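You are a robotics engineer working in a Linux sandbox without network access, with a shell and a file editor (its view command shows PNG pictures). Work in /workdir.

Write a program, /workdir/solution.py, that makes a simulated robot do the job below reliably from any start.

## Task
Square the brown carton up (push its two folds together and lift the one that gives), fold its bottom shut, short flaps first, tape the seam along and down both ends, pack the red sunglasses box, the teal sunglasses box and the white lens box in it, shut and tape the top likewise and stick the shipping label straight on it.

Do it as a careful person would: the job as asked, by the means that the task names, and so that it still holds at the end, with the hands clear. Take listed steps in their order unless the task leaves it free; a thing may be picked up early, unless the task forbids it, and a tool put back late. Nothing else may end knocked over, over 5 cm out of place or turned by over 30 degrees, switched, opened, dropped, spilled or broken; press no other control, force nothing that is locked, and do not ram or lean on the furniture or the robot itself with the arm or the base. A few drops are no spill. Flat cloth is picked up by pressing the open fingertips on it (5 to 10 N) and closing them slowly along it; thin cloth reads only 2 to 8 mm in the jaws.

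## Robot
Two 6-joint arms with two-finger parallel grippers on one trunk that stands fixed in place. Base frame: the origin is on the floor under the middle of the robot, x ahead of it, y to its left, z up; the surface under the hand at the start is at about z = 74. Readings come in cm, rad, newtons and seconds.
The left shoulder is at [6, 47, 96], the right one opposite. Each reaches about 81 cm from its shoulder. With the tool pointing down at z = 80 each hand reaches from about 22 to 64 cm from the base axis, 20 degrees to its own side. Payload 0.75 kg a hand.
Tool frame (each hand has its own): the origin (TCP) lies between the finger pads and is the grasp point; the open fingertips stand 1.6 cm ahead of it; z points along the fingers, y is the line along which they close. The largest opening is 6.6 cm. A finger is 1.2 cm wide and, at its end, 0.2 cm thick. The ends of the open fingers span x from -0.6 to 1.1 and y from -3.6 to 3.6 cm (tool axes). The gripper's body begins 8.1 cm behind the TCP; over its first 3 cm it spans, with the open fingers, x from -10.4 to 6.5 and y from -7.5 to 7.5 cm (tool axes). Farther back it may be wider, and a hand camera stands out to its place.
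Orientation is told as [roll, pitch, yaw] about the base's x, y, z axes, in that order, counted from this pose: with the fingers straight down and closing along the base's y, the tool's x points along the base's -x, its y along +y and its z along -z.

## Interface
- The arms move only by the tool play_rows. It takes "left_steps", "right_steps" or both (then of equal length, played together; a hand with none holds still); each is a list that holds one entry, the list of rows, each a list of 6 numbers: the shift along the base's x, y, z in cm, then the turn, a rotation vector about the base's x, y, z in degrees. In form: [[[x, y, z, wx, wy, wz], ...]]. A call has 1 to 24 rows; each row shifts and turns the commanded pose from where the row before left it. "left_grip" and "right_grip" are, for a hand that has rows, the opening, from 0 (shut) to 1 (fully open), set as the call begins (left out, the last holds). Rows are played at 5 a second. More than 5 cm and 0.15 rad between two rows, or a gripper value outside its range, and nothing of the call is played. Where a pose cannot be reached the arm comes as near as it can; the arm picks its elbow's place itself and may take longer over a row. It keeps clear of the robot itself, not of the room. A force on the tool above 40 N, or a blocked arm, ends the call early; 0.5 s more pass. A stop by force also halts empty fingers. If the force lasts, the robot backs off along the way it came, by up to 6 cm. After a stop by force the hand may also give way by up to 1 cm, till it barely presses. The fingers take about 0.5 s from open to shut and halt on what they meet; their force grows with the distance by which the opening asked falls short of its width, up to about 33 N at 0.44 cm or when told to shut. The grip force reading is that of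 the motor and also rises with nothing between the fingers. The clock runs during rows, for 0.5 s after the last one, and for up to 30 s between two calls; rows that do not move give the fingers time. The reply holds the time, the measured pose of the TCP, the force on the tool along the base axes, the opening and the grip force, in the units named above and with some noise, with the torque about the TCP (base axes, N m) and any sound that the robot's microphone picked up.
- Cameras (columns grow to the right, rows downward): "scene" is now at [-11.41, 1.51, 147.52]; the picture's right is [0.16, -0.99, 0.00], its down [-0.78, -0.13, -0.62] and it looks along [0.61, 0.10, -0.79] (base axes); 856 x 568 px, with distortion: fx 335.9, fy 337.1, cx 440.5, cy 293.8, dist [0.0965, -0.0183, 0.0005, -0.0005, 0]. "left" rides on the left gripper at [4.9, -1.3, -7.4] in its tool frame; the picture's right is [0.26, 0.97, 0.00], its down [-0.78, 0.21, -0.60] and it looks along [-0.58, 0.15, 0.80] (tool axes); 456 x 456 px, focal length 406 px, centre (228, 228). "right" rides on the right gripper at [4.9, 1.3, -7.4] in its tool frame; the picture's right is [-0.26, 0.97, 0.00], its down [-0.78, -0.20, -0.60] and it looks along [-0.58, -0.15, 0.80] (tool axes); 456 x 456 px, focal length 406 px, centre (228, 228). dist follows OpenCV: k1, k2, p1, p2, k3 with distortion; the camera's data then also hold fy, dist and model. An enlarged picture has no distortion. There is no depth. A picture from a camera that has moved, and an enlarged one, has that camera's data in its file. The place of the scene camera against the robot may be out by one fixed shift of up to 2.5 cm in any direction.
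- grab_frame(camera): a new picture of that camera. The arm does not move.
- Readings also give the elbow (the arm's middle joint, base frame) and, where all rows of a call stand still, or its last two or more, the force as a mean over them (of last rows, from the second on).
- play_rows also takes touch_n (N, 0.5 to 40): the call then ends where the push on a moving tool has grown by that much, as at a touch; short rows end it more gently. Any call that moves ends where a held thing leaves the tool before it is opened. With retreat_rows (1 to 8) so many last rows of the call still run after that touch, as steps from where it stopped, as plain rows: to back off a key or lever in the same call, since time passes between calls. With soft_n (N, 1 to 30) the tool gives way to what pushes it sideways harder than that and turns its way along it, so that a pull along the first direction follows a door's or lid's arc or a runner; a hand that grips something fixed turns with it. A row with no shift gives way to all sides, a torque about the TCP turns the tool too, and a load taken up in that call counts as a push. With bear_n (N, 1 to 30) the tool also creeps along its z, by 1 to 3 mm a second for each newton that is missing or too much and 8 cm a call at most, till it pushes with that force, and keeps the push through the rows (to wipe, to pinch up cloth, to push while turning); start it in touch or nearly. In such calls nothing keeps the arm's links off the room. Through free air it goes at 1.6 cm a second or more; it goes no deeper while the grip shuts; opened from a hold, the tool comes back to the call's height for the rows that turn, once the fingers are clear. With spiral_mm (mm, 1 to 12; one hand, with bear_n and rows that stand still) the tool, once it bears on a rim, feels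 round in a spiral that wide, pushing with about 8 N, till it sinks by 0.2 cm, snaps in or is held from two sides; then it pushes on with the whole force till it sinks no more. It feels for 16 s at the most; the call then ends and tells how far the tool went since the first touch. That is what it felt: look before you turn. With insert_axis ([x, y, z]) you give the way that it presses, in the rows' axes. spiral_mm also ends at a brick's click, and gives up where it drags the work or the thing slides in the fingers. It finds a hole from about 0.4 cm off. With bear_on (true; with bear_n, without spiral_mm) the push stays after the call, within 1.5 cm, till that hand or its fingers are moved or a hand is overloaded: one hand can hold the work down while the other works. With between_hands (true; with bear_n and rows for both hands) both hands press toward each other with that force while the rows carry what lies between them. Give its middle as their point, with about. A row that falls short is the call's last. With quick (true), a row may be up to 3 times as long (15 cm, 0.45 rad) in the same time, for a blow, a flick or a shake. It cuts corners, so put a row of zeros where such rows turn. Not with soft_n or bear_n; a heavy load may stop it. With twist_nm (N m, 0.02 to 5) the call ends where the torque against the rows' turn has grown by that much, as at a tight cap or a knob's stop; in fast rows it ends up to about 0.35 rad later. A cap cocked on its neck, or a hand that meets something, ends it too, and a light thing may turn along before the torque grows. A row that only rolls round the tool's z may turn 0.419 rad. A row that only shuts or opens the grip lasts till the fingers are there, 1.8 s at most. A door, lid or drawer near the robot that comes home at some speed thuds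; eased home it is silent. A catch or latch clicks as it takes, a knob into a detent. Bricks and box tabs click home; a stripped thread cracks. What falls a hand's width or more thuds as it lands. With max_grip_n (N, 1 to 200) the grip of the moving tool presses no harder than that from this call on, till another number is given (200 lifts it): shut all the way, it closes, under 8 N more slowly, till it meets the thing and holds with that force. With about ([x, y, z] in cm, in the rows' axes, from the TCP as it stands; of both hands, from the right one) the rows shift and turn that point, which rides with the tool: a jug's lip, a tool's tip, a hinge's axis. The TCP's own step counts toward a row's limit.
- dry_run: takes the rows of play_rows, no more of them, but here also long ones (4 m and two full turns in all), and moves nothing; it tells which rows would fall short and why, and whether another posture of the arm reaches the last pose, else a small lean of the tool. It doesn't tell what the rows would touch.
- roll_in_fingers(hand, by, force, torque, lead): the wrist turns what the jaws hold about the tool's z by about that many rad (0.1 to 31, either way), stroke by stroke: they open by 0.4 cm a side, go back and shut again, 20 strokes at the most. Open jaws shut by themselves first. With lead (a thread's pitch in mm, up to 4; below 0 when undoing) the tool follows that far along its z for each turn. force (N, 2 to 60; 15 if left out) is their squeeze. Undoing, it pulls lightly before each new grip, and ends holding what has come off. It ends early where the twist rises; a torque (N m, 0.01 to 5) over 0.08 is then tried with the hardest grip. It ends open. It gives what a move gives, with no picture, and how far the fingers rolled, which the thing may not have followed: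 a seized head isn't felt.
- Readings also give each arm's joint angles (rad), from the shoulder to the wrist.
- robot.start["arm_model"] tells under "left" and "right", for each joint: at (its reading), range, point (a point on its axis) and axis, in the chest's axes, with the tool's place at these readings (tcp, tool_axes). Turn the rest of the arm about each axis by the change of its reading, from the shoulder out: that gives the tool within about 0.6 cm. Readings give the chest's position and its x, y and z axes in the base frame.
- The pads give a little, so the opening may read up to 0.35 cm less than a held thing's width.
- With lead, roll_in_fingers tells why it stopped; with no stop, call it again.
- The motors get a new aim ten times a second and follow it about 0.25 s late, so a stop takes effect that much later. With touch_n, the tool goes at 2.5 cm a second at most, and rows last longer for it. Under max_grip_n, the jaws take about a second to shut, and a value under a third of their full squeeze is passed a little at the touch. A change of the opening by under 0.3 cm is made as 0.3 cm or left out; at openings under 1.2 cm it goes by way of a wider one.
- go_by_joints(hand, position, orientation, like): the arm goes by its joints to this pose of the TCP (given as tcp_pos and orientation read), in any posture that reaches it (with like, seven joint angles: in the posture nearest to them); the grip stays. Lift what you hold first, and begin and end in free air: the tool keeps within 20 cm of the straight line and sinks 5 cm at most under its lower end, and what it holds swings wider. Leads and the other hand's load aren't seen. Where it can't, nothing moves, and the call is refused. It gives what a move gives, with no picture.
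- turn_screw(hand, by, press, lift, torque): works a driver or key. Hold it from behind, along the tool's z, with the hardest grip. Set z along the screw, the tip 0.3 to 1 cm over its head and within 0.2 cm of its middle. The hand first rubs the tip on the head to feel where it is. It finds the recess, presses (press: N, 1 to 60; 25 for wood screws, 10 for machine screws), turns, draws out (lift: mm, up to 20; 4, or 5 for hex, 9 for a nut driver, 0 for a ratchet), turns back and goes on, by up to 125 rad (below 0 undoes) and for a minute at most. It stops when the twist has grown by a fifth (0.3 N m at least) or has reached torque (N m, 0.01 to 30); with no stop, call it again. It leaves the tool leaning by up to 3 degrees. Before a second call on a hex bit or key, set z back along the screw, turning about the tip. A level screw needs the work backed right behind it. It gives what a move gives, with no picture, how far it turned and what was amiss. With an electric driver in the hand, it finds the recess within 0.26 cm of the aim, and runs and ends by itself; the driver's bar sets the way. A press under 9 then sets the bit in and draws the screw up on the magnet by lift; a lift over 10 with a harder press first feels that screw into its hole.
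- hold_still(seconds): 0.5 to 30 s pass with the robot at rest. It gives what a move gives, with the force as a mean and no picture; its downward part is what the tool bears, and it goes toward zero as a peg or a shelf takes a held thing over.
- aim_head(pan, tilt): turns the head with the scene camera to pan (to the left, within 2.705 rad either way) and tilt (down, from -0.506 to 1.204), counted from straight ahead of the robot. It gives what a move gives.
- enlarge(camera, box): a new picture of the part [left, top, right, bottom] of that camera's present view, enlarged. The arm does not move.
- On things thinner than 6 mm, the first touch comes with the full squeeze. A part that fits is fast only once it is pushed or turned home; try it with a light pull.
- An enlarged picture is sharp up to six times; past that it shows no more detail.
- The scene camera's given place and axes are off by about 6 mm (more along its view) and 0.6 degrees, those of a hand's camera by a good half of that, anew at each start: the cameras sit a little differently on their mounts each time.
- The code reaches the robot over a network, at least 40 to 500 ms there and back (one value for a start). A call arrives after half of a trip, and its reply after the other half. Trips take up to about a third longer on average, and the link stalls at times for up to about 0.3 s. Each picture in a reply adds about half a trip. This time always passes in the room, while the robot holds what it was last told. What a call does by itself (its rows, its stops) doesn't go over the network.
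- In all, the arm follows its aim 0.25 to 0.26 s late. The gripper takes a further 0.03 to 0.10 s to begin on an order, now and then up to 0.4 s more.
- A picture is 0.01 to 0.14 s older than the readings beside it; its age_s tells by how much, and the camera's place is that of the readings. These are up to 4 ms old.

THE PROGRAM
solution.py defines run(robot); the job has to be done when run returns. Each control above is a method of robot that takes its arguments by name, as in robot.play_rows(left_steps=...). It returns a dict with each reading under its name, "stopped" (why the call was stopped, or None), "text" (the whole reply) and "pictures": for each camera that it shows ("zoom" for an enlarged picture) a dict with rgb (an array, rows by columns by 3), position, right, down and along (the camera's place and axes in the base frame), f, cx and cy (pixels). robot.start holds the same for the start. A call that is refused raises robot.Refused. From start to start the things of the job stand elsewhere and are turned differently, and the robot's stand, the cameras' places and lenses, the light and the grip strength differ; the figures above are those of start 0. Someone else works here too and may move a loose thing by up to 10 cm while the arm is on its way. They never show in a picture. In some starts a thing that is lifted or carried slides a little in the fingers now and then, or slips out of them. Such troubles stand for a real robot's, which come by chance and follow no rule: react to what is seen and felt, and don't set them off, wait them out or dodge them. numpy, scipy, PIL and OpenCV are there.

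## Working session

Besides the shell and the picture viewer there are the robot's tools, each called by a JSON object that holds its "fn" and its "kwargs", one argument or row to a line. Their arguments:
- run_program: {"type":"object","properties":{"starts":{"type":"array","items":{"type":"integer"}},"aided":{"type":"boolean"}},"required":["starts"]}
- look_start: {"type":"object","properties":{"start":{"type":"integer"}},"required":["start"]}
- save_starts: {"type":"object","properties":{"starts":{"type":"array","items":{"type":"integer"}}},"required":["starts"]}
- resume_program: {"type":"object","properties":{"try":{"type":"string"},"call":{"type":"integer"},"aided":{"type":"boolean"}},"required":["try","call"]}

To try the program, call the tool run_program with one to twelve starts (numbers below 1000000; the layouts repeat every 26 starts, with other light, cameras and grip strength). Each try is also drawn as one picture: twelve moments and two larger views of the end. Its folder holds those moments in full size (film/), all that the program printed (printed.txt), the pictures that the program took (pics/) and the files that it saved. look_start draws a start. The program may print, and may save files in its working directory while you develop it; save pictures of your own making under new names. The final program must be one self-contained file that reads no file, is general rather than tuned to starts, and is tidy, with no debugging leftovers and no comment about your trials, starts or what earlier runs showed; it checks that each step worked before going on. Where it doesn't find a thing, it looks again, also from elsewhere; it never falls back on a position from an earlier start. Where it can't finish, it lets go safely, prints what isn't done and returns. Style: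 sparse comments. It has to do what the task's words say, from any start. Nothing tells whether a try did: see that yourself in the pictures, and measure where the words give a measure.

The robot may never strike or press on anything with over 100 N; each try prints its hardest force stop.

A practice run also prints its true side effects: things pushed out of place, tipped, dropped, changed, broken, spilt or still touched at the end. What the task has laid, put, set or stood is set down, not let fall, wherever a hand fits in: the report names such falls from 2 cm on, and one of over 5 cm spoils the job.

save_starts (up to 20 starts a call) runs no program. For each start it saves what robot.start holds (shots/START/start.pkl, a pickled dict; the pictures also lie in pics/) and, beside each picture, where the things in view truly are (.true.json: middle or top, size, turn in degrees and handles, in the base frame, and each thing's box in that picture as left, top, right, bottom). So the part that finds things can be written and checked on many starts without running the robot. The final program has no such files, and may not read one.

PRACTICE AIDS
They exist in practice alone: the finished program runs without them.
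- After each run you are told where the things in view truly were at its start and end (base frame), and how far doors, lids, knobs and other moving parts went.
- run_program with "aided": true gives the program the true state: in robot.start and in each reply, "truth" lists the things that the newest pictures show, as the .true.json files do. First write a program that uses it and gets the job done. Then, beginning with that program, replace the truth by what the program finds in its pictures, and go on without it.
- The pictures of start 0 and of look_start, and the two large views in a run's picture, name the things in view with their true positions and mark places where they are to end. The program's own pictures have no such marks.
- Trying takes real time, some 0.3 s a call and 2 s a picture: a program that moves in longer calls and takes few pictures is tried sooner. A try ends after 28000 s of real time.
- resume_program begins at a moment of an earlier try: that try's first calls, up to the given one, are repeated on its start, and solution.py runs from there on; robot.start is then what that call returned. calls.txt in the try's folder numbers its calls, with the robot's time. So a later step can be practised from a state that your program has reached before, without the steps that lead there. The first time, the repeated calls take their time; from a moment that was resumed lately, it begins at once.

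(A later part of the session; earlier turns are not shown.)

```bash
cd /workdir && sed -n 1155,1190p runs/120_start117/calls.txt | tr '\n' ';'; ls runs/120_start117/pics | grep png | tail -22 | tr '\n' ' '; cat tmp/pp.py; cat src/80_run.py
```

```text
1155 2214.6 s play_rows;1156 2214.7 s enlarge;1157 2214.9 s grab_frame;1158 2216.0 s play_rows;1159 2216.9 s play_rows;1160 2217.0 s grab_frame;1161 2217.1 s enlarge;1162 2218.3 s play_rows;1163 2222.4 s play_rows;1164 2222.4 s grab_frame;1165 2223.7 s play_rows;1166 2229.1 s play_rows;1167 2234.5 s play_rows;1168 2238.6 s play_rows;1169 2240.6 s play_rows;1170 2241.4 s play_rows;1171 2243.1 s play_rows;1172 2244.1 s play_rows;1173 2245.1 s play_rows;1174 2247.6 s play_rows;1175 2251.0 s play_rows;1176 2251.1 s grab_frame;1177 2251.9 s play_rows;1178 2252.9 s play_rows;1179 2253.9 s play_rows;1180 2254.7 s go_by_joints;1181 2255.7 s play_rows;1182 2256.7 s play_rows;1183 2258.0 s play_rows;1184 2258.9 s go_by_joints;1185 2259.8 s play_rows;1186 2260.8 s play_rows;1187 2261.9 s play_rows;1188 2262.6 s play_rows;1189 2264.8 s play_rows;1190 2265.6 s play_rows;871_zoom.png 874_left.png 877_scene.png 878_zoom.png 879_zoom.png 883_zoom.png 902_zoom.png 904_left.png 911_zoom.png 924_zoom.png 927_left.png 930_scene.png 931_zoom.png 936_zoom.png 953_zoom.png 955_left.png 960_zoom.png 966_zoom.png 978_zoom.png 983_zoom.png 992_zoom.png 998_zoom.png """pp.py cols width run:call ... (crop factor in env C)"""
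import sys,glob,os,re,cv2,numpy as np
cols,W=int(sys.argv[1]),int(sys.argv[2]); C=float(os.environ.get('C',1)); ims=[]
for a in sys.argv[3:]:
    run,call=a.split(':'); run=run if '_' in run else run[:3]+'_start'+run[4:]
    d=sorted(glob.glob('/workdir/runs/%s'%run))[-1]
    hand=call[0] in 'lr' and {'l':'left','r':'right'}[call[0]]; call=int(call.lstrip('lr'))
    z=sorted(glob.glob(d+'/pics/*%s.png'%(hand or 'zoom')),key=lambda f:int(os.path.basename(f).split('_')[0]))
    calls=[int(l.split()[0]) for l in open(d+'/log.txt') if re.match(r"\d+ grab_ \{'camera': '%s"%hand if hand else r'\d+ enlar',l)]
    m=dict(zip(calls[::-1],z[::-1])); c=min((c for c in m if c>=call),default=max(m)); im=cv2.imread(m[c]); h,w=im.shape[:2]
    im=im[int(h*(1-C)/2):int(h*(1+C)/2),int(w*(1-C)/2):int(w*(1+C)/2)]; H=W*2//3; s=min(W/im.shape[1],H/im.shape[0]); im=cv2.resize(im,None,fx=s,fy=s,interpolation=cv2.INTER_AREA)
    o=np.zeros((H,W,3),np.uint8); o[:im.shape[0],:im.shape[1]]=im[:H,:W]; cv2.putText(o,'%s:%d'%(run[2:3]+run[9:],c),(3,14),0,0.5,(0,255,255)); ims.append(o)
ims+=[0*ims[0]]*(-len(ims)%cols); cv2.imwrite('/workdir/tmp/m.png',np.vstack([np.hstack(ims[i:i+cols]) for i in range(0,len(ims),cols)]))

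    # ------------------------------------------------------------ the steps: each looks, does what is missing and tells when all is done

    def showings(self, side, view):
        """Varied poses in which the shut fingertips stand out against the table, in an order that is quick to go through."""
        dice, found = np.random.default_rng(len(self.eye.sightings)), []
        blocks = self.around() + [block((50, 0, TABLE), np.eye(3), (70, 200, 19))]
        dark = ndimage.maximum_filter(blur(view.colour("black"), 1), int(7 * view.pixels_per_cm(vec(40, 0, TABLE))))
        for _ in range(4000):
            p = dice.uniform((24, -60, 86), (50, 25, 102))
            ray, z = unit(p - view.origin), leaning(dice.uniform(-180, 180), dice.uniform(10, 90))[:, 2]
            behind = view.on_plane(view.project(p), TABLE)
            if abs(z @ ray) > cos(45) or view.at(dark, p) > 0.7 or behind[0] > self.near + 46 or not 4 < self.edge - behind[1] < 116:
                continue
            for pose in (tip(p, tool(z, k * np.cross(z, ray))) for k in (1, -1)):
                balls, q = arm_balls(side, *pose)[6:], postures(side, *pose)[0][0]
                d = balls[:, :3] - p
                hiding = (d @ ray < 0) & (np.linalg.norm(np.cross(d, ray), axis=1) < balls[:, 3] + 2.5)
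                if not hiding.any() and margin(side, [pose], q)[0] > 20 and merit(side, [pose], blocks, floor=1.5) > 1.5:
                    found.append((q[3], pose))
                    break
            if len(found) == 14:
                break
        return [pose for _, pose in sorted(found, key=lambda f: f[0])], blocks

    def calibrate(self):
        rig = self.rig
        rig.state = rig.robot.aim_head(pan=0.0, tilt=0.9)
        self.rest()
        self.near, self.edge = self.eye.table()
        view = self.eye.scene()
        for side in SIDES:
            poses, blocks = self.showings(side, view)
            for pose in poses:
                try:
                    rig.travel(side, [pose], blocks, 0)
                except NoWay:
                    continue
                self.eye.fingertips(side)
            self.rest(side)
        self.eye.calibrate()
        if min(sum(s[0] == side for s in self.eye.sightings) for side in SIDES) < 6:
            raise Trouble("the fingertips aren't to be seen")
        self.near, self.edge = self.eye.table()
        self.leaflet, self.packing_place = self.eye.leaflet(), next(self.packing_places())
        return True

    def feel_table(self, side, about):
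        """Touches a free place on the table, which tells how far along the camera's view the fingertips truly are."""
        rig, things, options = self.rig, self.around(), []
        for x, y in product(np.arange(max(self.near + 5, 26), 56, 3), np.arange(self.edge - 5, self.edge - 116, -3)):
            p = vec(x, y, TABLE)
            room = min(distance(p + EZ, b) for b in things)
            for roll in (0, 90, 180, 270) if room > 3.5 else ():
                R = leaning(azimuth(p - SHOULDER[side]), 10, roll)
                options.append((norm(level(p - about, 0)) / 15 + max(0, 6 - room) / 2, [tip(p + 10 * EZ, R), tip(p, R)]))
        path = self.plan(side, options, things)
        self.enter(side, path, 0)
        rig.move({side: shifted(path[1], 3.5 * EZ)}, speed=8)
        p = rig.touch(side, -6.5 * EZ)
        note("table", side, p)
        if p is not None and abs(p[2] - TABLE) < 3:
            self.eye.calibrate(side)
        rig.nudge(side, 8 * EZ)
        self.rest(side)

    def look(self):
        self.rest()
        mishaps = [Carton.lying(PLACE, -90, 90 if self.taped else 20, self.taped > 0), self.station(ON_BOTTOM if self.taped else ON_FLAPS)]
        self.carton = self.eye.carton(self.carton or Carton.lying(PLACE, -90, 2), self.seen + mishaps[:1 + len(self.seen)])
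        self.seen = [self.carton]
        return self.carton

    def off(self, goal):
        K = self.carton
        return norm(level(K.middle - goal.middle, 0)) + abs(wrap(K.yaw - goal.yaw, 180)) / 4

    def toward(self, goal, share):
        K = self.carton
        return Carton(K.middle + share * (goal.middle - K.middle), heading(K.yaw + share * wrap(goal.yaw - K.yaw, 180)))

    def move_tube(self, goal):
        self.done.append("square")
        first_of(self.square, [(self.toward(goal, share),) for share in (1, 0.88, 0.7, 0.4, 0)])

    def prepare(self):
        self.look()
        self.find_gun()
        self.find_label()
        self.find_boxes()
        if "feel" not in self.done:
            self.done.append("feel")
            self.feel_table("left", np.mean([self.items[name].centre for name in BOXES], axis=0))
            return self.feel_table("right", self.items["gun"].at(-10, 6, 0))
        elsewhere, goal = self.flat_spot()
        if self.make_room(goal):
            return False
        if not elsewhere or self.done.count("drag") > 3:
            self.flat_place = Item(self.carton.middle, self.carton.yaw, FLAT)
            return True
        self.done.append("drag")
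        self.shift_flat(goal)

    def stand(self):
        K = self.look()
        if K.up[2] > 0.5:
            return True
        if K.corner <= 7 and norm(level(K.middle - self.flat_place.centre, 0)) > 3.5:
            self.done.append("restore")
            self.shift_flat(self.flat_place) if self.done.count("restore") == 1 else self.prepare()
            return False
        if K.corner < 65:
            self.open_up()
            self.carton = K = self.eye.carton(self.carton)
        if K.corner >= 26 - 5 * min(3, self.done.count("open")):
            x = max(38, self.near + 13)
            self.stand_up([Carton(vec(x, y, ON_FLAPS), heading(yaw), corner=45) for y, yaw in ((-5, -62), (-7, -50), (-2, -76), (-5, -76))])

    def shut(self):
        K = self.look()
        goal, cramped, self.cramped = self.station(K.middle[2]), self.cramped, False
        short, long = ([K.flaps[kind, k] for k in (-1, 1)] for kind in ("short", "long"))
        if K.lies:
            self.turn_over() if self.taped else self.stand()
        elif max(short) < 20 and (abs(K.corner - 90) > 4 or self.off(goal) > 3.5 - 2 * cramped and self.done.count("square") < 4):
            self.move_tube(goal)
        elif self.off(goal) > 7 - 5 * cramped:
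            self.shift(goal)
        elif min(short) < 22:
            self.fold()
        elif min(short) < 66 and max(long) < 25 and self.done.count("tuck") < 2:
            self.tuck(134 if K.middle[2] == ON_FLAPS else 127)
        elif min(long) < 25 and "press" not in self.done:
            self.bend_long([k for k in (-1, 1) if K.flaps["long", k] < 25], max(long) < 25)
        elif self.done.count("press") < 1 + (min(long) < 42):
            self.press_long()
        else:
            return True

    def tape(self):
        K = self.look()
        stroke, cramped, self.cramped = Stroke(self.eye, K), self.cramped, False
        (top, ends), goal, strokes = self.tape_seen(stroke), self.station(K.middle[2]), self.done.count("stroke")
        whole = top.all() and ends[:, :2].all()
        if whole and (ends.all() or strokes >= 3) or top.sum() > 9 and strokes >= 6:
            if not whole:
                self.undone.append("tape a seam from end to end")
            self.taped += 1
            return True
        if self.done[-1:] == ["stroke"] and top.sum() > 6:
            self.bare += ~np.r_[ends.all(axis=1), top[0]]
            self.done.append("check")
        if K.sealed and top.sum() < 4:
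            K.flaps = dict(zip(FLAPS, (86.0, 86.0, 55.0, 55.0)))
            return False
        cramped |= roomiest("right", stroke.path())[0] < 10 or postures("right", *stroke.path()[-2])[1] < 2.5
        if self.off(goal) > 2 and (cramped or K.middle[0] < self.near + (8.5 if K.based else 9.5)):
            return self.shift(goal)
        self.rest()
        self.find_gun()
        try:
            self.take_gun()
        except NoPlan:
            return self.fetch_gun()
        self.lay_tape(stroke)
        self.done.append("stroke")
        self.return_gun()

    def tidy(self):
        self.look()
        return not self.gun_astray() or self.fetch_gun()

    def turn_over(self):
        """Upside down the carton has much the same outline as lying or upright: the tape tells them apart."""
        K, P, W = self.look(), self.packing_place, self.station(ON_BOTTOM)
        inverted = Carton(level(K.middle + 5.2 * K.up, ON_FLAPS), K.a, EZ, K.corner, dict.fromkeys(FLAPS, 90.0))
        if self.eye.taped_over(inverted):
            K = self.eye.carton(inverted)
        elif not K.based:
            K = Carton(level(K.middle, ON_BOTTOM), K.a)
        self.carton, self.seen = K, [K]
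        if K.lies:
            goals = [Carton(P.middle + t * (W.middle - P.middle), heading(P.yaw + t * wrap(W.yaw - P.yaw, 180))) for t in (0, 0.3, 0.6, 1)]
            return first_of(self.stand_up, [(goals,), ([Carton(W.middle - t * vec(1, 2, 0), goals[-1].a) for t in (1, 2, 3)],)])
        if K.based:
            return True
        try:
            first_of(self.tip_over, [(vec(max(40, self.near + 11) + x, y, 0), yaw) for x, y, yaw in ((0, -15, -45), (0, -15, -54), (-2, -16, K.yaw))])
        except NoPlan:
            self.shift(self.station(ON_FLAPS))

    def fill(self):
        K = self.look()
        if set(BOXES) - set(self.items):
            self.packed |= self.eye.inside(self.peek("left", K.middle, far=28), K) - set(self.items)
            self.rest()
        missing = [name for name in BOXES if name not in self.packed]
        if not missing:
            return True
        if self.off(self.packing_place) > 3 and self.done[-2:] != ["square"] * 2:
            return self.move_tube(self.packing_place)
        try:
            self.find_boxes(missing)
        except Trouble:
            unseen = self.lowered - self.packed - set(self.items)
            if not unseen:
                raise
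            self.packed |= unseen
            return False
        self.done.append("pack")
        try:
            self.pack(missing[0], LANES[missing[0]])
        except NoPlan:
            try:
                self.park(missing[0], [self.work_zone()])
            except NoPlan:
                if not self.give_way(missing[0], missing):
                    raise
                self.move_tube(self.packing_place)

    def stick(self):
        K = self.look()
        label = self.eye.label_on(K)
        if label:
            self.rub_label(label)
            if abs(wrap(label.yaw - K.yaw, 90)) > 8:
                self.undone.append("stick the label on straight")
            return True
        held = self.label_hold is not None and self.label_in_hand()
        if not held:
            self.rest()
            self.find_label()
            try:
                self.take_label()
            except NoPlan:
                return self.shift(Carton(K.middle - 4 * EY, K.a))
            held = self.label_in_hand()
        if not held:
            raise Trouble("the label isn't in the hand")
        self.lay_label(*held)

    def let_go(self):
        """Puts back what the hands hold and takes them away."""
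        rig = self.rig
        for side in SIDES:
            with suppress(Trouble, rig.robot.Refused):
                if len(rig.load[side]) and 1 < rig.gap(side) < OPEN - 0.5:
                    rig.nudge(side, 8 * EZ, speed=5)
                    self.put_back(side)
            if rig.load[side] is not LABEL_BALLS:
                with suppress(Trouble):
                    rig.grip(side, max(3.0, min(OPEN, rig.gap(side) + 2)))
                rig.load[side] = NO_LOAD
        self.rest()

    def put_back(self, side):
        if self.source[side] is None:
            return self.return_gun()
        self.enter(side, [shifted(self.source[side], 7 * EZ), self.source[side]])
        self.set_down(side, self.source[side])
        self.rig.nudge(side, 8 * EZ)

    def persist(self, step, rounds):
        troubles, self.done = 0, []
        for _ in range(rounds):
            try:
                mark(self, step.__name__)
                if step():
                    return
            except (Trouble, self.rig.robot.Refused) as trouble:
                print("%s: %s" % (step.__name__, trouble))
                note("TROUBLE", self.rig.robot.n, trouble)
                troubles, self.cramped = troubles + 1, isinstance(trouble, NoWay)
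                with suppress(Trouble, self.rig.robot.Refused):
                    self.let_go()
                if troubles > 6:
                    raise
        raise Trouble("it doesn't come right")

    def steps(self):
        return [("find the hands in the camera's view", self.calibrate, 2), ("make room for the work", self.prepare, 16),
                ("square the carton up", self.stand, 12), ("fold the bottom shut", self.shut, 14),
                ("tape the bottom", self.tape, 14), ("put the tape gun back", self.tidy, 7),
                ("turn the carton over", self.turn_over, 10), ("pack the boxes", self.fill, 14),
                ("fold the top shut", self.shut, 14), ("tape the top", self.tape, 14), ("put the tape gun back", self.tidy, 7),
                ("stick the label on", self.stick, 6)]

    def work(self):
        """Does the steps in their order, and gives what isn't done. Only the gun's return can be left for later."""
        steps, failed = self.steps(), {}
        for i, (what, step, rounds) in enumerate(steps):
            try:
                self.persist(step, rounds)
                failed.pop(what, None)
            except (Trouble, self.rig.robot.Refused) as trouble:
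                failed[what] = "%s (%s)" % (what, trouble)
                if step != self.tidy:
                    failed.update({later: later for later, _, _ in steps[i + 1:]})
                    break
        with suppress(Trouble, self.rig.robot.Refused):
            self.let_go()
        return self.undone + list(failed.values())
```

View /workdir/runs/120_start109/film.png

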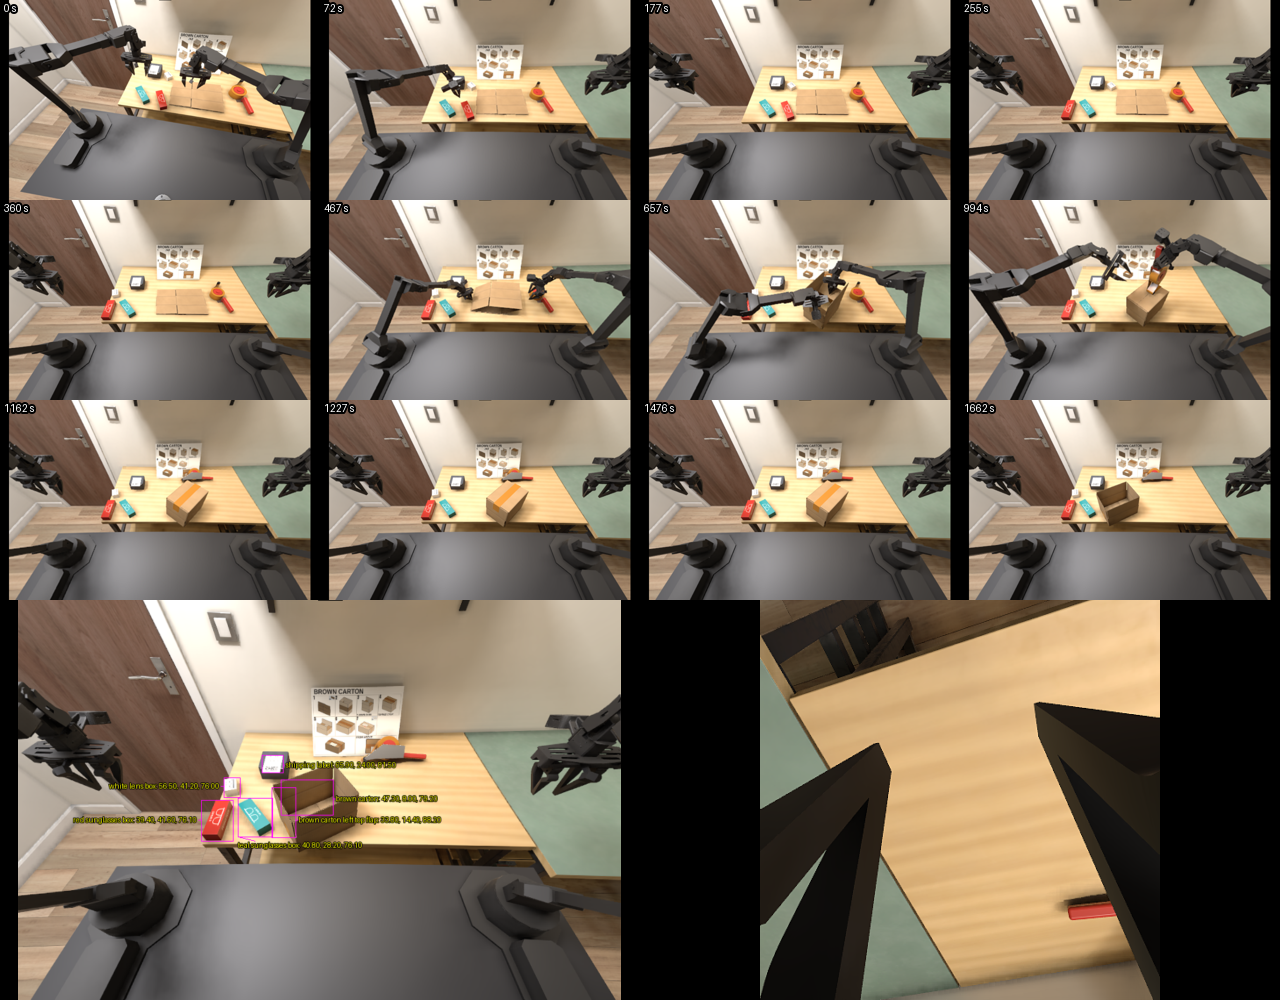

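View /workdir/runs/120_start116/film.png

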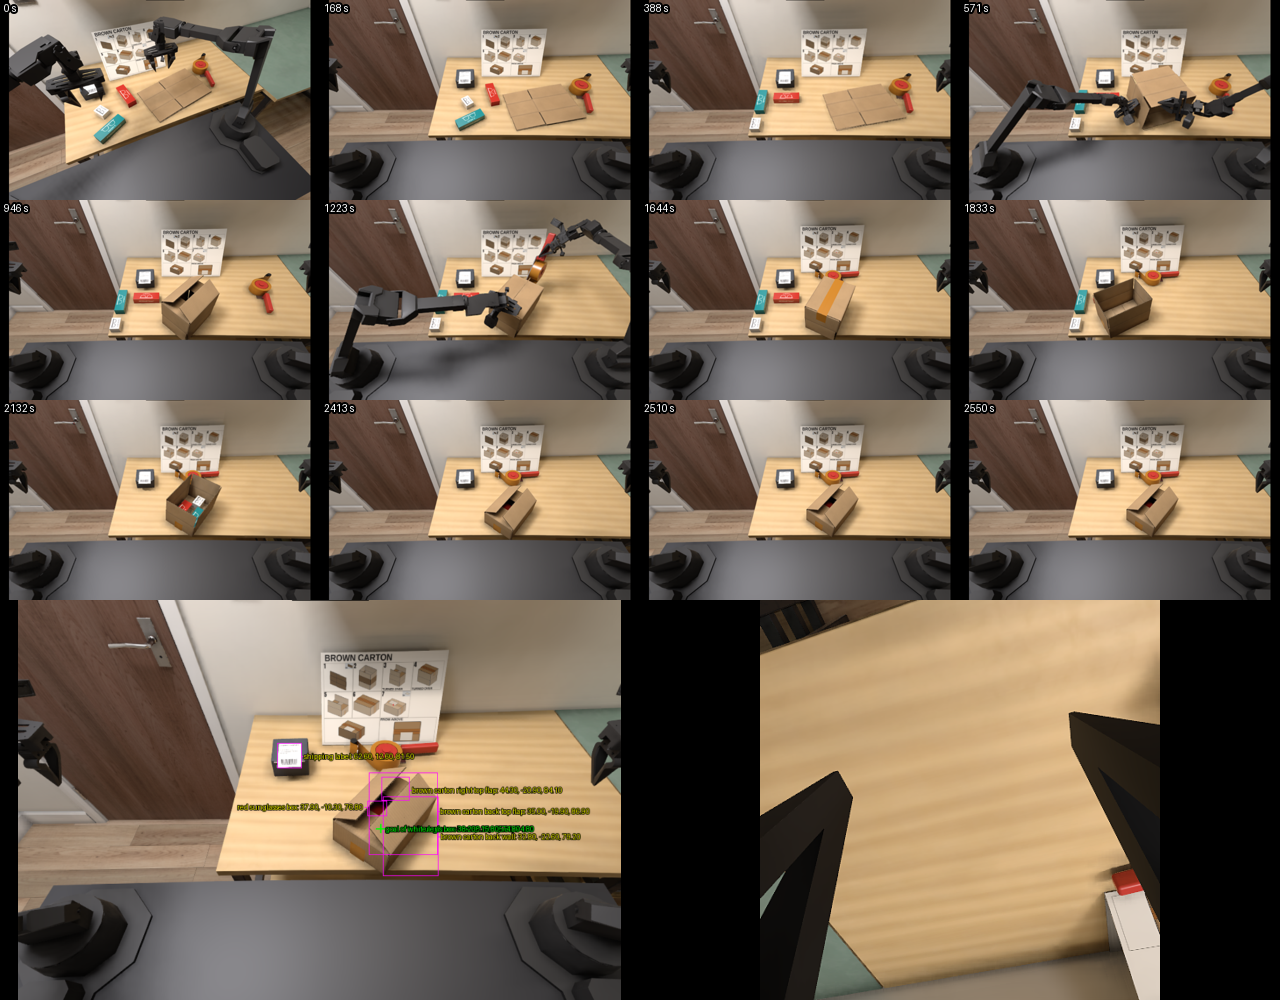

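View /workdir/runs/120_start108/film.png

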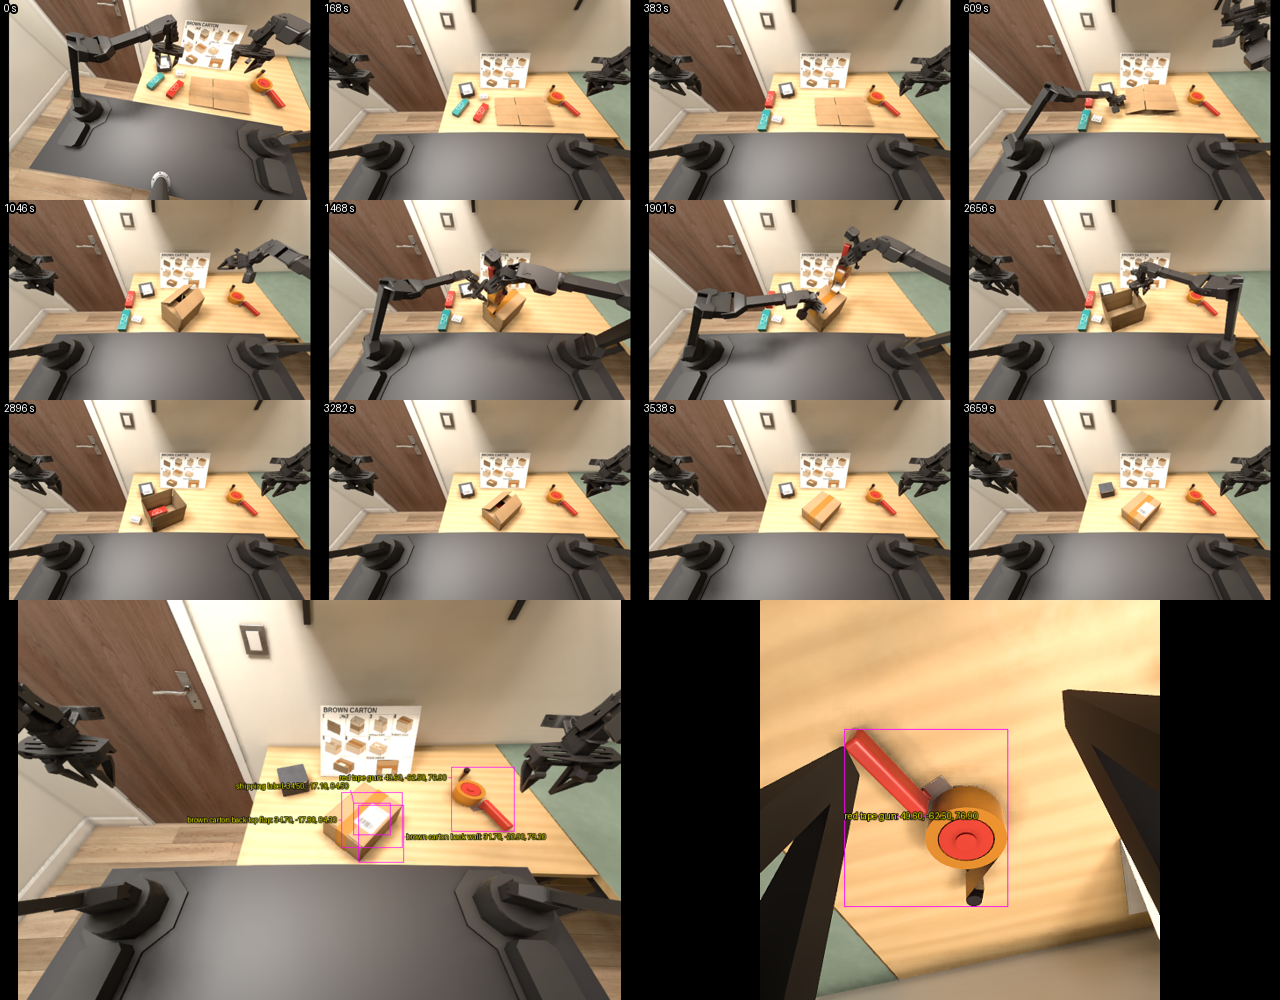

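```bash
cd /workdir && cat src/60_tape.py
```

```text
    # ------------------------------------------------------------ the tape

    def take_gun(self):
        rig = self.rig
        gun, options = self.items["gun"], []
        for twist in range(-12, 13, 4) if gun.roll == 0 else ():
            at = gun.at(*GUN_GRIP), turn(EZ, twist) @ gun.axes @ GUN_TAKEN
            options.append((abs(twist) / 25, [shifted(at, z * EZ) for z in (15, 9, 0)]))
        path = self.plan("right", options, self.around("gun"), 4.6)
        self.enter("right", path[1:], 4.6)
        if self.reach_down("right", path[2], 7) and norm(self.eye.hub_error(self.eye.zoom(gun.centre, 20), gun)) < 1.2:
            rig.settle("right", path[2][0])
            rig.grip("right", 0, max_grip_n=200)
            note("gap gun", rig.gap("right"))
        if abs(rig.gap("right") - GUN_HANDLE[1]) > 0.7:
            rig.grip("right", 4.6)
            rig.nudge("right", 9 * EZ, speed=4)
            raise Trouble("the tape gun isn't where it was")
        self.gun_place = self.gun_place or (gun, rig.aim["right"])
        del self.items["gun"]
        self.source["right"] = None
        rig.nudge("right", 15 * EZ, speed=4)
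        middle, axes = gun_in_hand(GUN_HOLD)
        rig.load["right"] = np.c_[middle + GUN_BALLS[:, :3] @ axes.T, GUN_BALLS[:, 3]]

    def return_gun(self):
        rig, (gun, at) = self.rig, self.gun_place
        self.enter("right", [shifted(at, 15 * EZ), at])
        rig.move({"right": shifted(at, 6 * EZ)}, speed=4)
        rig.move({"right": at}, speed=2)
        self.eye.show("gun down", gun.centre, 16)
        rig.grip("right", 4.6)
        rig.load["right"], self.items["gun"] = NO_LOAD, gun
        rig.nudge("right", 10 * EZ, speed=4)

    def gun_astray(self):
        self.find_gun()
        gun, home = self.items["gun"], self.gun_place[0] if self.gun_place else self.items["gun"]
        return gun.roll != 0 or norm(gun.centre - home.centre) > 4.5 or abs(wrap(gun.yaw - home.yaw)) > 24

    def fetch_gun(self):
        """Draws a fallen gun toward its place by the handle, and rolls it toward the side that it has to lie on."""
        gun, blocks, grasps, options = self.items["gun"], self.around("gun"), [], []
        home, roll, rise = self.gun_place[0] if self.gun_place else gun, gun.roll / 2 if gun.rise else gun.roll, max(gun.rise, 0)
        if gun.roll == 180:
            with suppress(NoPlan):
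                return self.flip_gun(home)
        for x, lean, q, aside in product((-5.5, -9), range(-45, 38, 15), (1, -1), (0, -18, 18)):
            R = tool(sin(lean + gun.rise) * heading(gun.yaw) - cos(lean + gun.rise) * EZ, q * gun.axes[:, 2 if gun.rise else 1])
            grasp, skew = ((vec(x, -1.7, 0), gun.axes.T @ turn(gun.axes[:, 0], t) @ R) for t in (0, aside))
            if clearance(arm_balls("right", *gun.held(skew), OPEN), gun.blocks()[1:]) > 0:
                grasps.append((abs(lean - 10) / 60 - x / 8 + abs(aside) / 12 + 1.5 * self.done.count((x, lean, q)), grasp, skew, (x, lean, q)))
        for share, yaw in product((1, 0.7, 0.4), range(-180, 181, 30)):
            turning = wrap(home.yaw - gun.yaw) + yaw
            way = [resting_gun(gun.centre + t * share * (home.centre - gun.centre), gun.yaw + s * turning, gun.roll, gun.rise + t * (rise - gun.rise))
                   for t, s in ((0, 0), (0.35, 0.1), (0.7, 0.4), (0.9, 0.7), (1, 1))]
            rolled = [resting_gun(way[-1].centre, way[-1].yaw, r, rise) for r in np.linspace(gun.roll, roll, 3)[1:]]
            room = min(distance(g.centre + GUN_BALLS[:, :3] @ g.axes.T, b).min() for g in way[2:] + rolled for b in blocks) - 3
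            for cost, grasp, skew, name in grasps if abs(turning) < 200 else ():
                path = [gun.held(skew, z) for z in (9, 0, 0, 2.5)] + [g.held(grasp, 2.5) for g in way[1:]] + [g.held(grasp, 1) for g in rolled]
                cost += 3 * (1 - share) + abs(yaw) / (150 if gun.roll else 40) + max(0, 2 - room)
                options.append((cost, path + [backed(path[-1], 8)], name))
        try:
            path, name = self.plan("right", options, blocks, 5.0)
        except NoPlan:
            return self.rake_gun()
        if not self.lead_gun(path):
            self.done.append(name)

    def rake_gun(self):
        """Hooks the fingertips behind the roll of a gun whose handle can't be had, and draws it toward the open table."""
        gun, blocks, options = self.items["gun"], self.around("gun"), []
        roll, body = gun.at(*GUN_PARTS[1][0]), gun.centre + GUN_BALLS[:, :3] @ gun.axes.T
        wanted = level(vec(self.near + 24, self.edge - 92, 0) - gun.centre, 0)
        for yaw, far in product(range(0, 360, 20), (10, 6)):
            way = heading(yaw)
            room = min(distance(body + t * far * way, b).min() for t in (0.5, 1) for b in blocks) - 3
            behind = (level(roll, roll[2] + 2.5 if gun.rise else TABLE + 1.8) - d * way for d in np.arange(4, 14))
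            start = next((p for p in behind if min(distance(p, b) for b in gun.blocks()) > 1.8), None)
            if start is None or room < -2:
                continue
            for lean, about in product((0, 15, 30, 45), range(0, 360, 90)):
                R = leaning(azimuth(start - SHOULDER["right"]), lean, about)
                path = [tip(p, R) for p in (start + 12 * EZ, start, start + (far + 2) * way, start + far * way + 12 * EZ)]
                if min(clearance(arm_balls("right", *pose, 2.5, True), gun.blocks()) for pose in between(path[:2])) > 0:
                    options.append((norm(wanted - far * way) / 3 - norm(wanted) / 3 + max(0, 1 - room) + lean / 80, path))
        path = self.plan("right", options, blocks, 2.5)
        self.enter("right", path, 2.5)
        self.rig.move({"right": shifted(path[1], 7 * EZ)}, speed=8)
        self.rig.touch("right", -6.5 * EZ)
        self.rig.move({"right": [shifted(self.rig.aim["right"], q[0] - path[1][0]) for q in path[2:]]}, speed=4)

    def flip_gun(self, home):
        """Raises the handle of a gun that lies on its hub, and rolls it on its head past the edge, so that it sinks onto the other side.

        The handle then lies on the hand, which has to back out beyond its end."""
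        gun, blocks, options = self.items["gun"], self.around("gun"), []
        for share, yaw, k, roll, rise in product((0, 0.7), range(-90, 91, 30), (1, -1), (25, 38, 50), (-12, -22, -32)):
            way = [resting_gun(gun.centre + s * share * (home.centre - gun.centre), gun.yaw + s * yaw, k * (180 + t * (roll - 180)), t * rise)
                   for s, t in ((0, 0), (0.5, 0.25), (0.9, 0.5), (1, 0.75), (1, 1))]
            room = min(distance(g.centre + GUN_BALLS[:, :3] @ g.axes.T, b).min() for g in way[2:] for b in blocks) - 3
            for q in (1, -1) if room > 0 else ():
                taken, held = ((GUN_GRIP * (1, 1, -1), gun.axes.T @ tool(sin(lean) * gun.axes[:, 0] - cos(lean) * EZ, q * gun.axes[:, 1])) for lean in (37, 47))
                path = [shifted(gun.held(taken, z), -3.2 * gun.axes[:, 0]) for z in (9, 0)] + [gun.held(taken)]
                path += [g.held(held, z) for g, z in zip(way, (4, 4, 2.5, 1, 0.5))]
                cost = 1 - share + abs(yaw) / 150 + 6 * (1 - way[-1].axes[2, 2]) + max(0, 3 - room) / 2
                options.append((cost, path + [shifted(path[-1], -16 * unit(level(path[-1][1][:, 2], 0)))]))
        self.lead_gun(self.plan("right", options, blocks, 5.0))

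    def lead_gun(self, path):
        """Comes down beside the handle, goes on along it to the third pose, grips there and leads the gun through the rest."""
        rig, held = self.rig, False
        self.enter("right", path, OPEN)
        if self.reach_down("right", path[1], 6):
            del self.items["gun"]
            rig.nudge("right", path[2][0] - path[1][0], speed=3)
            rig.grip("right", 0, max_grip_n=200)
            note("gap gun", rig.gap("right"))
            held = 1 < rig.gap("right") < 4.2
            if held:
                rig.move({"right": path[3:-1]}, speed=6, turning=20)
                self.eye.show("led", path[-2][0], 24)
            rig.grip("right", OPEN)
        rig.nudge("right", path[-1][0] - path[-2][0] if held else -8 * rig.aim["right"][1][:, 2], speed=5)
        return held

    def hold_seam(self, stroke):
        """Presses both long flaps shut with the left fingers, near the end that is taped last."""
        rig, (way, across, _) = self.rig, stroke.axes.T
        gun = np.vstack([rig.balls("right", stroke.pose(x, 0, 1, stroke.TOP), 2.2) for x in (-13, -7, -2)])
        options = []
        for lean, q, x in product((20, 30, 40, 50), (1, -1), (7, 8.5, 10)):
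            R = tool(-cos(lean) * EZ - sin(lean) * way, q * across)
            options.append((lean / 60 + (x - 7) / 6, [tip(stroke.place(x, 0, z), R) for z in (9, 3, 0)]))
        hold = self.plan("left", options, self.around("carton"), OPEN, [gun])
        self.enter("left", hold, OPEN)
        rig.move({"left": hold[1]}, speed=5)
        rig.move({"left": shifted(hold[2], 0.5 * EZ)}, speed=3, gaps={"left": 4.0})
        rig.move({"left": shifted(hold[2], -2.2 * EZ)}, speed=3, gaps={"left": 3.0})
        if rig.tip("left")[2] > stroke.origin[2] + 1.5:
            raise Trouble("the long flaps don't go down")

    def keep_track(self):
        """Follows the carton, whose flaps are shut now, if it has given way to a hand."""
        K = self.carton
        K.flaps = dict.fromkeys(FLAPS, 90.0)
        q = self.eye.carton_moved(K, 0.7)
        if q:
            self.carton = Carton(level(q, K.middle[2]), heading(q[2]), EZ, K.corner, K.flaps)
        return self.carton

    def beside(self, stroke):
        """The left hand's way to hold the carton down beside the seam."""
        rig, (way, across, _) = self.rig, stroke.axes.T
        gun = np.vstack([rig.balls("right", pose) for pose in stroke.path()[3:]])
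        options = []
        for lean, aside, q, x in product((20, 30, 40, 50), range(-30, 31, 15), (1, -1), (-3, 0, 3, 6)):
            R = tool(-cos(lean) * EZ + sin(lean) * across + sin(aside) * way, q * way)
            options.append((lean / 80 + abs(aside) / 60, [tip(stroke.place(x, -6.3, z), R) for z in (6.5, 0)]))
        return self.plan("left", options, self.around("carton"), 4.0, [gun])

    def lay_tape(self, stroke):
        """Rolls up one end, along the seam and down the other end. Where tape hasn't stuck before, it leans harder or begins farther out."""
        rig, end = self.rig, stroke.END
        slant, more, outward = np.minimum(vec(0.25, 0.2, 0) + vec(0.07, 0.6, 0.6) * self.bare, (0.4, 1.4, 1.3))
        self.hold_seam(stroke)
        stroke.lay_on(self.keep_track())
        beside = self.beside(stroke)
        path = stroke.path()
        self.enter("right", [shifted(path[0], vec(-10, -14, 0))] + path)
        rig.move({"right": path[0]}, speed=10)
        stroke.look()
        stroke.step(0, -6)
        stroke.go(-end - 2, stroke.DOWN, stroke.steepest())
        stroke.climb(slant)
        stroke.follow(self.keep_track())
        stroke.land(-10.7 - outward)
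        for x in (-10.8 - outward, -11.4 - outward, -8, -5.5, -3):
            stroke.along(x)
        rig.move({"left": [shifted(rig.aim["left"], 4 * EZ), shifted(rig.aim["left"], 8 * EZ + 2 * stroke.axes[:, 0])]}, speed=6)
        self.enter("left", beside, 4.0)
        rig.move({"left": shifted(beside[1], -1.4 * EZ)}, speed=4)
        stroke.follow(self.keep_track())
        for x in (-3, 0, 3, 6, 9, 11, 11.5):
            stroke.along(x)
        stroke.step(0, 4.5)
        stroke.go(end + 1.8, 2, stroke.NEAR)
        stroke.go(end + 1.5, -2, stroke.NEAR)
        stroke.wall(more, -1, -4)
        stroke.wall(0.4, stroke.DOWN - 1)
        stroke.step(2.5, 0)
        stroke.step(0, 4)
        stroke.step(0, 10.5, 46)
        self.eye.show("taped", stroke.origin, 20)
        rig.nudge("left", 6 * EZ, speed=6)
        self.rest("left")
        rig.move({"right": [stroke.pose(x, 0, 9, rise) for x, rise in ((8, 52), (0, 70), (-12, 90))]}, speed=10, turning=20)

    def tape_seen(self, stroke):
        """Where there is tape: along the seam, down the far end and down the near end."""
        way, across, _ = stroke.axes.T
        view, end, depths = self.eye.zoom(stroke.origin, 20), Carton.LONG + Carton.BOARD, (1.4, 3.1, 5)
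        top = self.eye.tape_on_top(view, [stroke.place(x, 0, 0) for x in range(-11, 12, 2)], across)
        ends = np.zeros((2, 3), bool)
        if top.sum() > 6:
            ends[1] = self.eye.tape_on_wall(view, [stroke.place(end, 0, -z) for z in depths], across)
            view = self.peek("right", stroke.place(-end, 0, -2), unit(EZ - way), 24)
            ends[0] = self.eye.tape_on_wall(view, [stroke.place(-end, 0, -z) for z in depths], across)
        note("tape", top.astype(int), *ends.astype(int))
        return top, ends

    # ------------------------------------------------------------ moving the shut carton

    def clasp(self, steps, swings=(0,), lifting=True):
        """Takes the carton by its ends, between two finger pads to lift it or four fingertips to slide it, and leads it through the steps.

        Each gives the point between the hands, the carton's turn about the upright and the part of the hands' roll."""
        K, rig, ends = self.carton, self.rig, self.ends("short")
        axis = np.cross(EZ, K.b * np.sign(K.b[0]))

        def options(side):
            _, u, _ = K.hinge(*ends[side])
            for first, swing, lean, q in product(range(-90 if swings[0] else -60, 16, 15), swings, (50,) if lifting else (35, 28, 22), (1, -1)):
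                R = tool(sin(lean) * u - cos(lean) * EZ, q * (cos(lean) * u + sin(lean) * EZ if lifting else np.cross(EZ, u)))
                path = []
                for p, yaw, part in steps:
                    S = turn(EZ, yaw) @ turn(axis, first + part * swing) @ R
                    path.append(tip(p - 12.36 * turn(EZ, yaw) @ u + lifting * OPEN / 2 * q * S[:, 1], S))
                cost = (swings[0] - swing) / 50 + abs(first + 0.4 * swings[0]) / 100 + (50 - lean) / 50
                ready = [shifted(path[0], 4 * EZ - 5.5 * u), shifted(path[0], -2.5 * u)]
                yield cost, ready + path + [shifted(path[-1], -4.5 * turn(EZ, yaw) @ u)], u

        plan = self.pair(options, self.around("carton"), OPEN)
        paths, inward = ({s: plan[s][i] for s in SIDES} for i in (0, 1))
        self.approach(paths, OPEN)
        rig.move({s: paths[s][1] for s in SIDES}, speed=6)
        for s in SIDES:
            rig.settle(s, paths[s][1][0])
        spans = []
        while len(spans) < 3 or spans[-3] - spans[-1] > 0.5 or spans[-1] > 2.5:
            if spans and spans[-1] < 5 and min(-rig.force(s) @ inward[s] for s in SIDES) > 19:
                break
            if len(spans) > 10:
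                raise Trouble("the carton isn't between the hands")
            rig.move({s: shifted(rig.aim[s], (0.5 if spans else 1.5) * inward[s]) for s in SIDES}, speed=3)
            spans.append(sum((paths[s][2][0] - rig.pose(s)[0]) @ inward[s] for s in SIDES))
        lag = {s: rig.aim[s][0] - paths[s][2][0] for s in SIDES}
        for i, (_, yaw, _) in enumerate(steps[1:] + steps[-1:]):
            rig.move({s: shifted(paths[s][3 + i], turn(EZ, yaw) @ lag[s]) for s in SIDES}, speed=4, turning=15)
            self.eye.show("clasp %d" % i, K.middle, 24)
        rig.move({s: [shifted(rig.aim[s], z * EZ - 3 * turn(EZ, steps[-1][1]) @ inward[s]) for z in (3, 7)] for s in SIDES})

    def push(self, d):
        """Moves the carton sideways with two fingertips against a long wall."""
        K, way, plans = self.carton, unit(d), []
        wall = K.top - 3 * EZ - (K.WIDE + K.BOARD) * way
        for side in SIDES:
            options = []
            for lean, q in product(range(-40, 31, 10), (1, -1)):
                poses = (tip(wall - s * way, tool(sin(lean) * way - cos(lean) * EZ, q * K.a)) for s in np.arange(0.4, 7, 0.4))
                for at in islice((pose for pose in poses if clearance(arm_balls(side, *pose, OPEN, True), K.blocks()) > -0.2), 1):
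                    options.append((abs(lean - 20) / 40, [shifted(at, s) for s in (8 * EZ - 2 * way, -2 * way, d, d - 2 * way, d + 8 * EZ - 2 * way)]))
            plans.append((*choose(side, options, self.around("carton"), OPEN), side))
        suits, path, side = max(plans, key=lambda p: p[0])
        note("shove", side, suits, d, path[1][1][:, 2])
        if suits < 0:
            raise NoPlan("no hand gets behind the carton")
        self.approach({side: path}, OPEN)
        self.rig.move({side: path[1:3]}, speed=4)
        self.rig.move({side: path[3:]}, speed=8)
        self.carton = Carton(K.middle + d, K.a, EZ, K.corner, K.flaps)

    def shift(self, goal):
        """Slides the carton along on its bottom, or carries it while it stands on its flaps."""
        K = self.carton
        start, end, yaw = K.top - 3 * EZ, goal.top - 3 * EZ, wrap(goal.yaw - K.yaw, 180)
        if K.based and abs((end - start) @ K.b) > 1.5:
            with suppress(NoPlan):
                return self.push((end - start) @ K.b * K.b)
        if K.based:
            self.clasp([(start, 0, 0), (end, yaw, 0)], lifting=False)
        else:
            self.clasp([(start, 0, 0), (start + 2.5 * EZ, 0, 0), (end + 2.5 * EZ, yaw, 0), (end, yaw, 0)])
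        self.carton = Carton(goal.middle, heading(K.yaw + yaw), EZ, K.corner, K.flaps)

    def tip_over(self, place, yaw):
        """Lifts the carton by a top corner of each end and rolls it onto its side, where it then lies at about this place and turn."""
        K = self.carton
        twist, back = wrap(yaw - K.yaw, 180), K.b * np.sign(K.b[0])
        away = turn(EZ, twist) @ back
        axis, edge = np.cross(EZ, away), level(place, TABLE) - 9.6 * away
        start = K.top - 6.3 * back - 2.3 * EZ
        over = [edge + turn(axis, t - 90) @ (16.8 * away + 15.2 * EZ) for t in (32, 45, 60, 76, 90)]
        steps = [(start, 0, 0), (start + 4 * EZ, 0, 0.25), (level((start + over[0]) / 2, over[0][2] + 1.5), twist / 2, 0.6), (over[0] + 1.5 * EZ, twist, 1)]
        self.clasp(steps + [(p, twist, 1) for p in over[1:]], (75, 60, 45, 30))
        self.carton = Carton.lying(edge + 13.6 * away, azimuth(away) - 90, 90, True)
```

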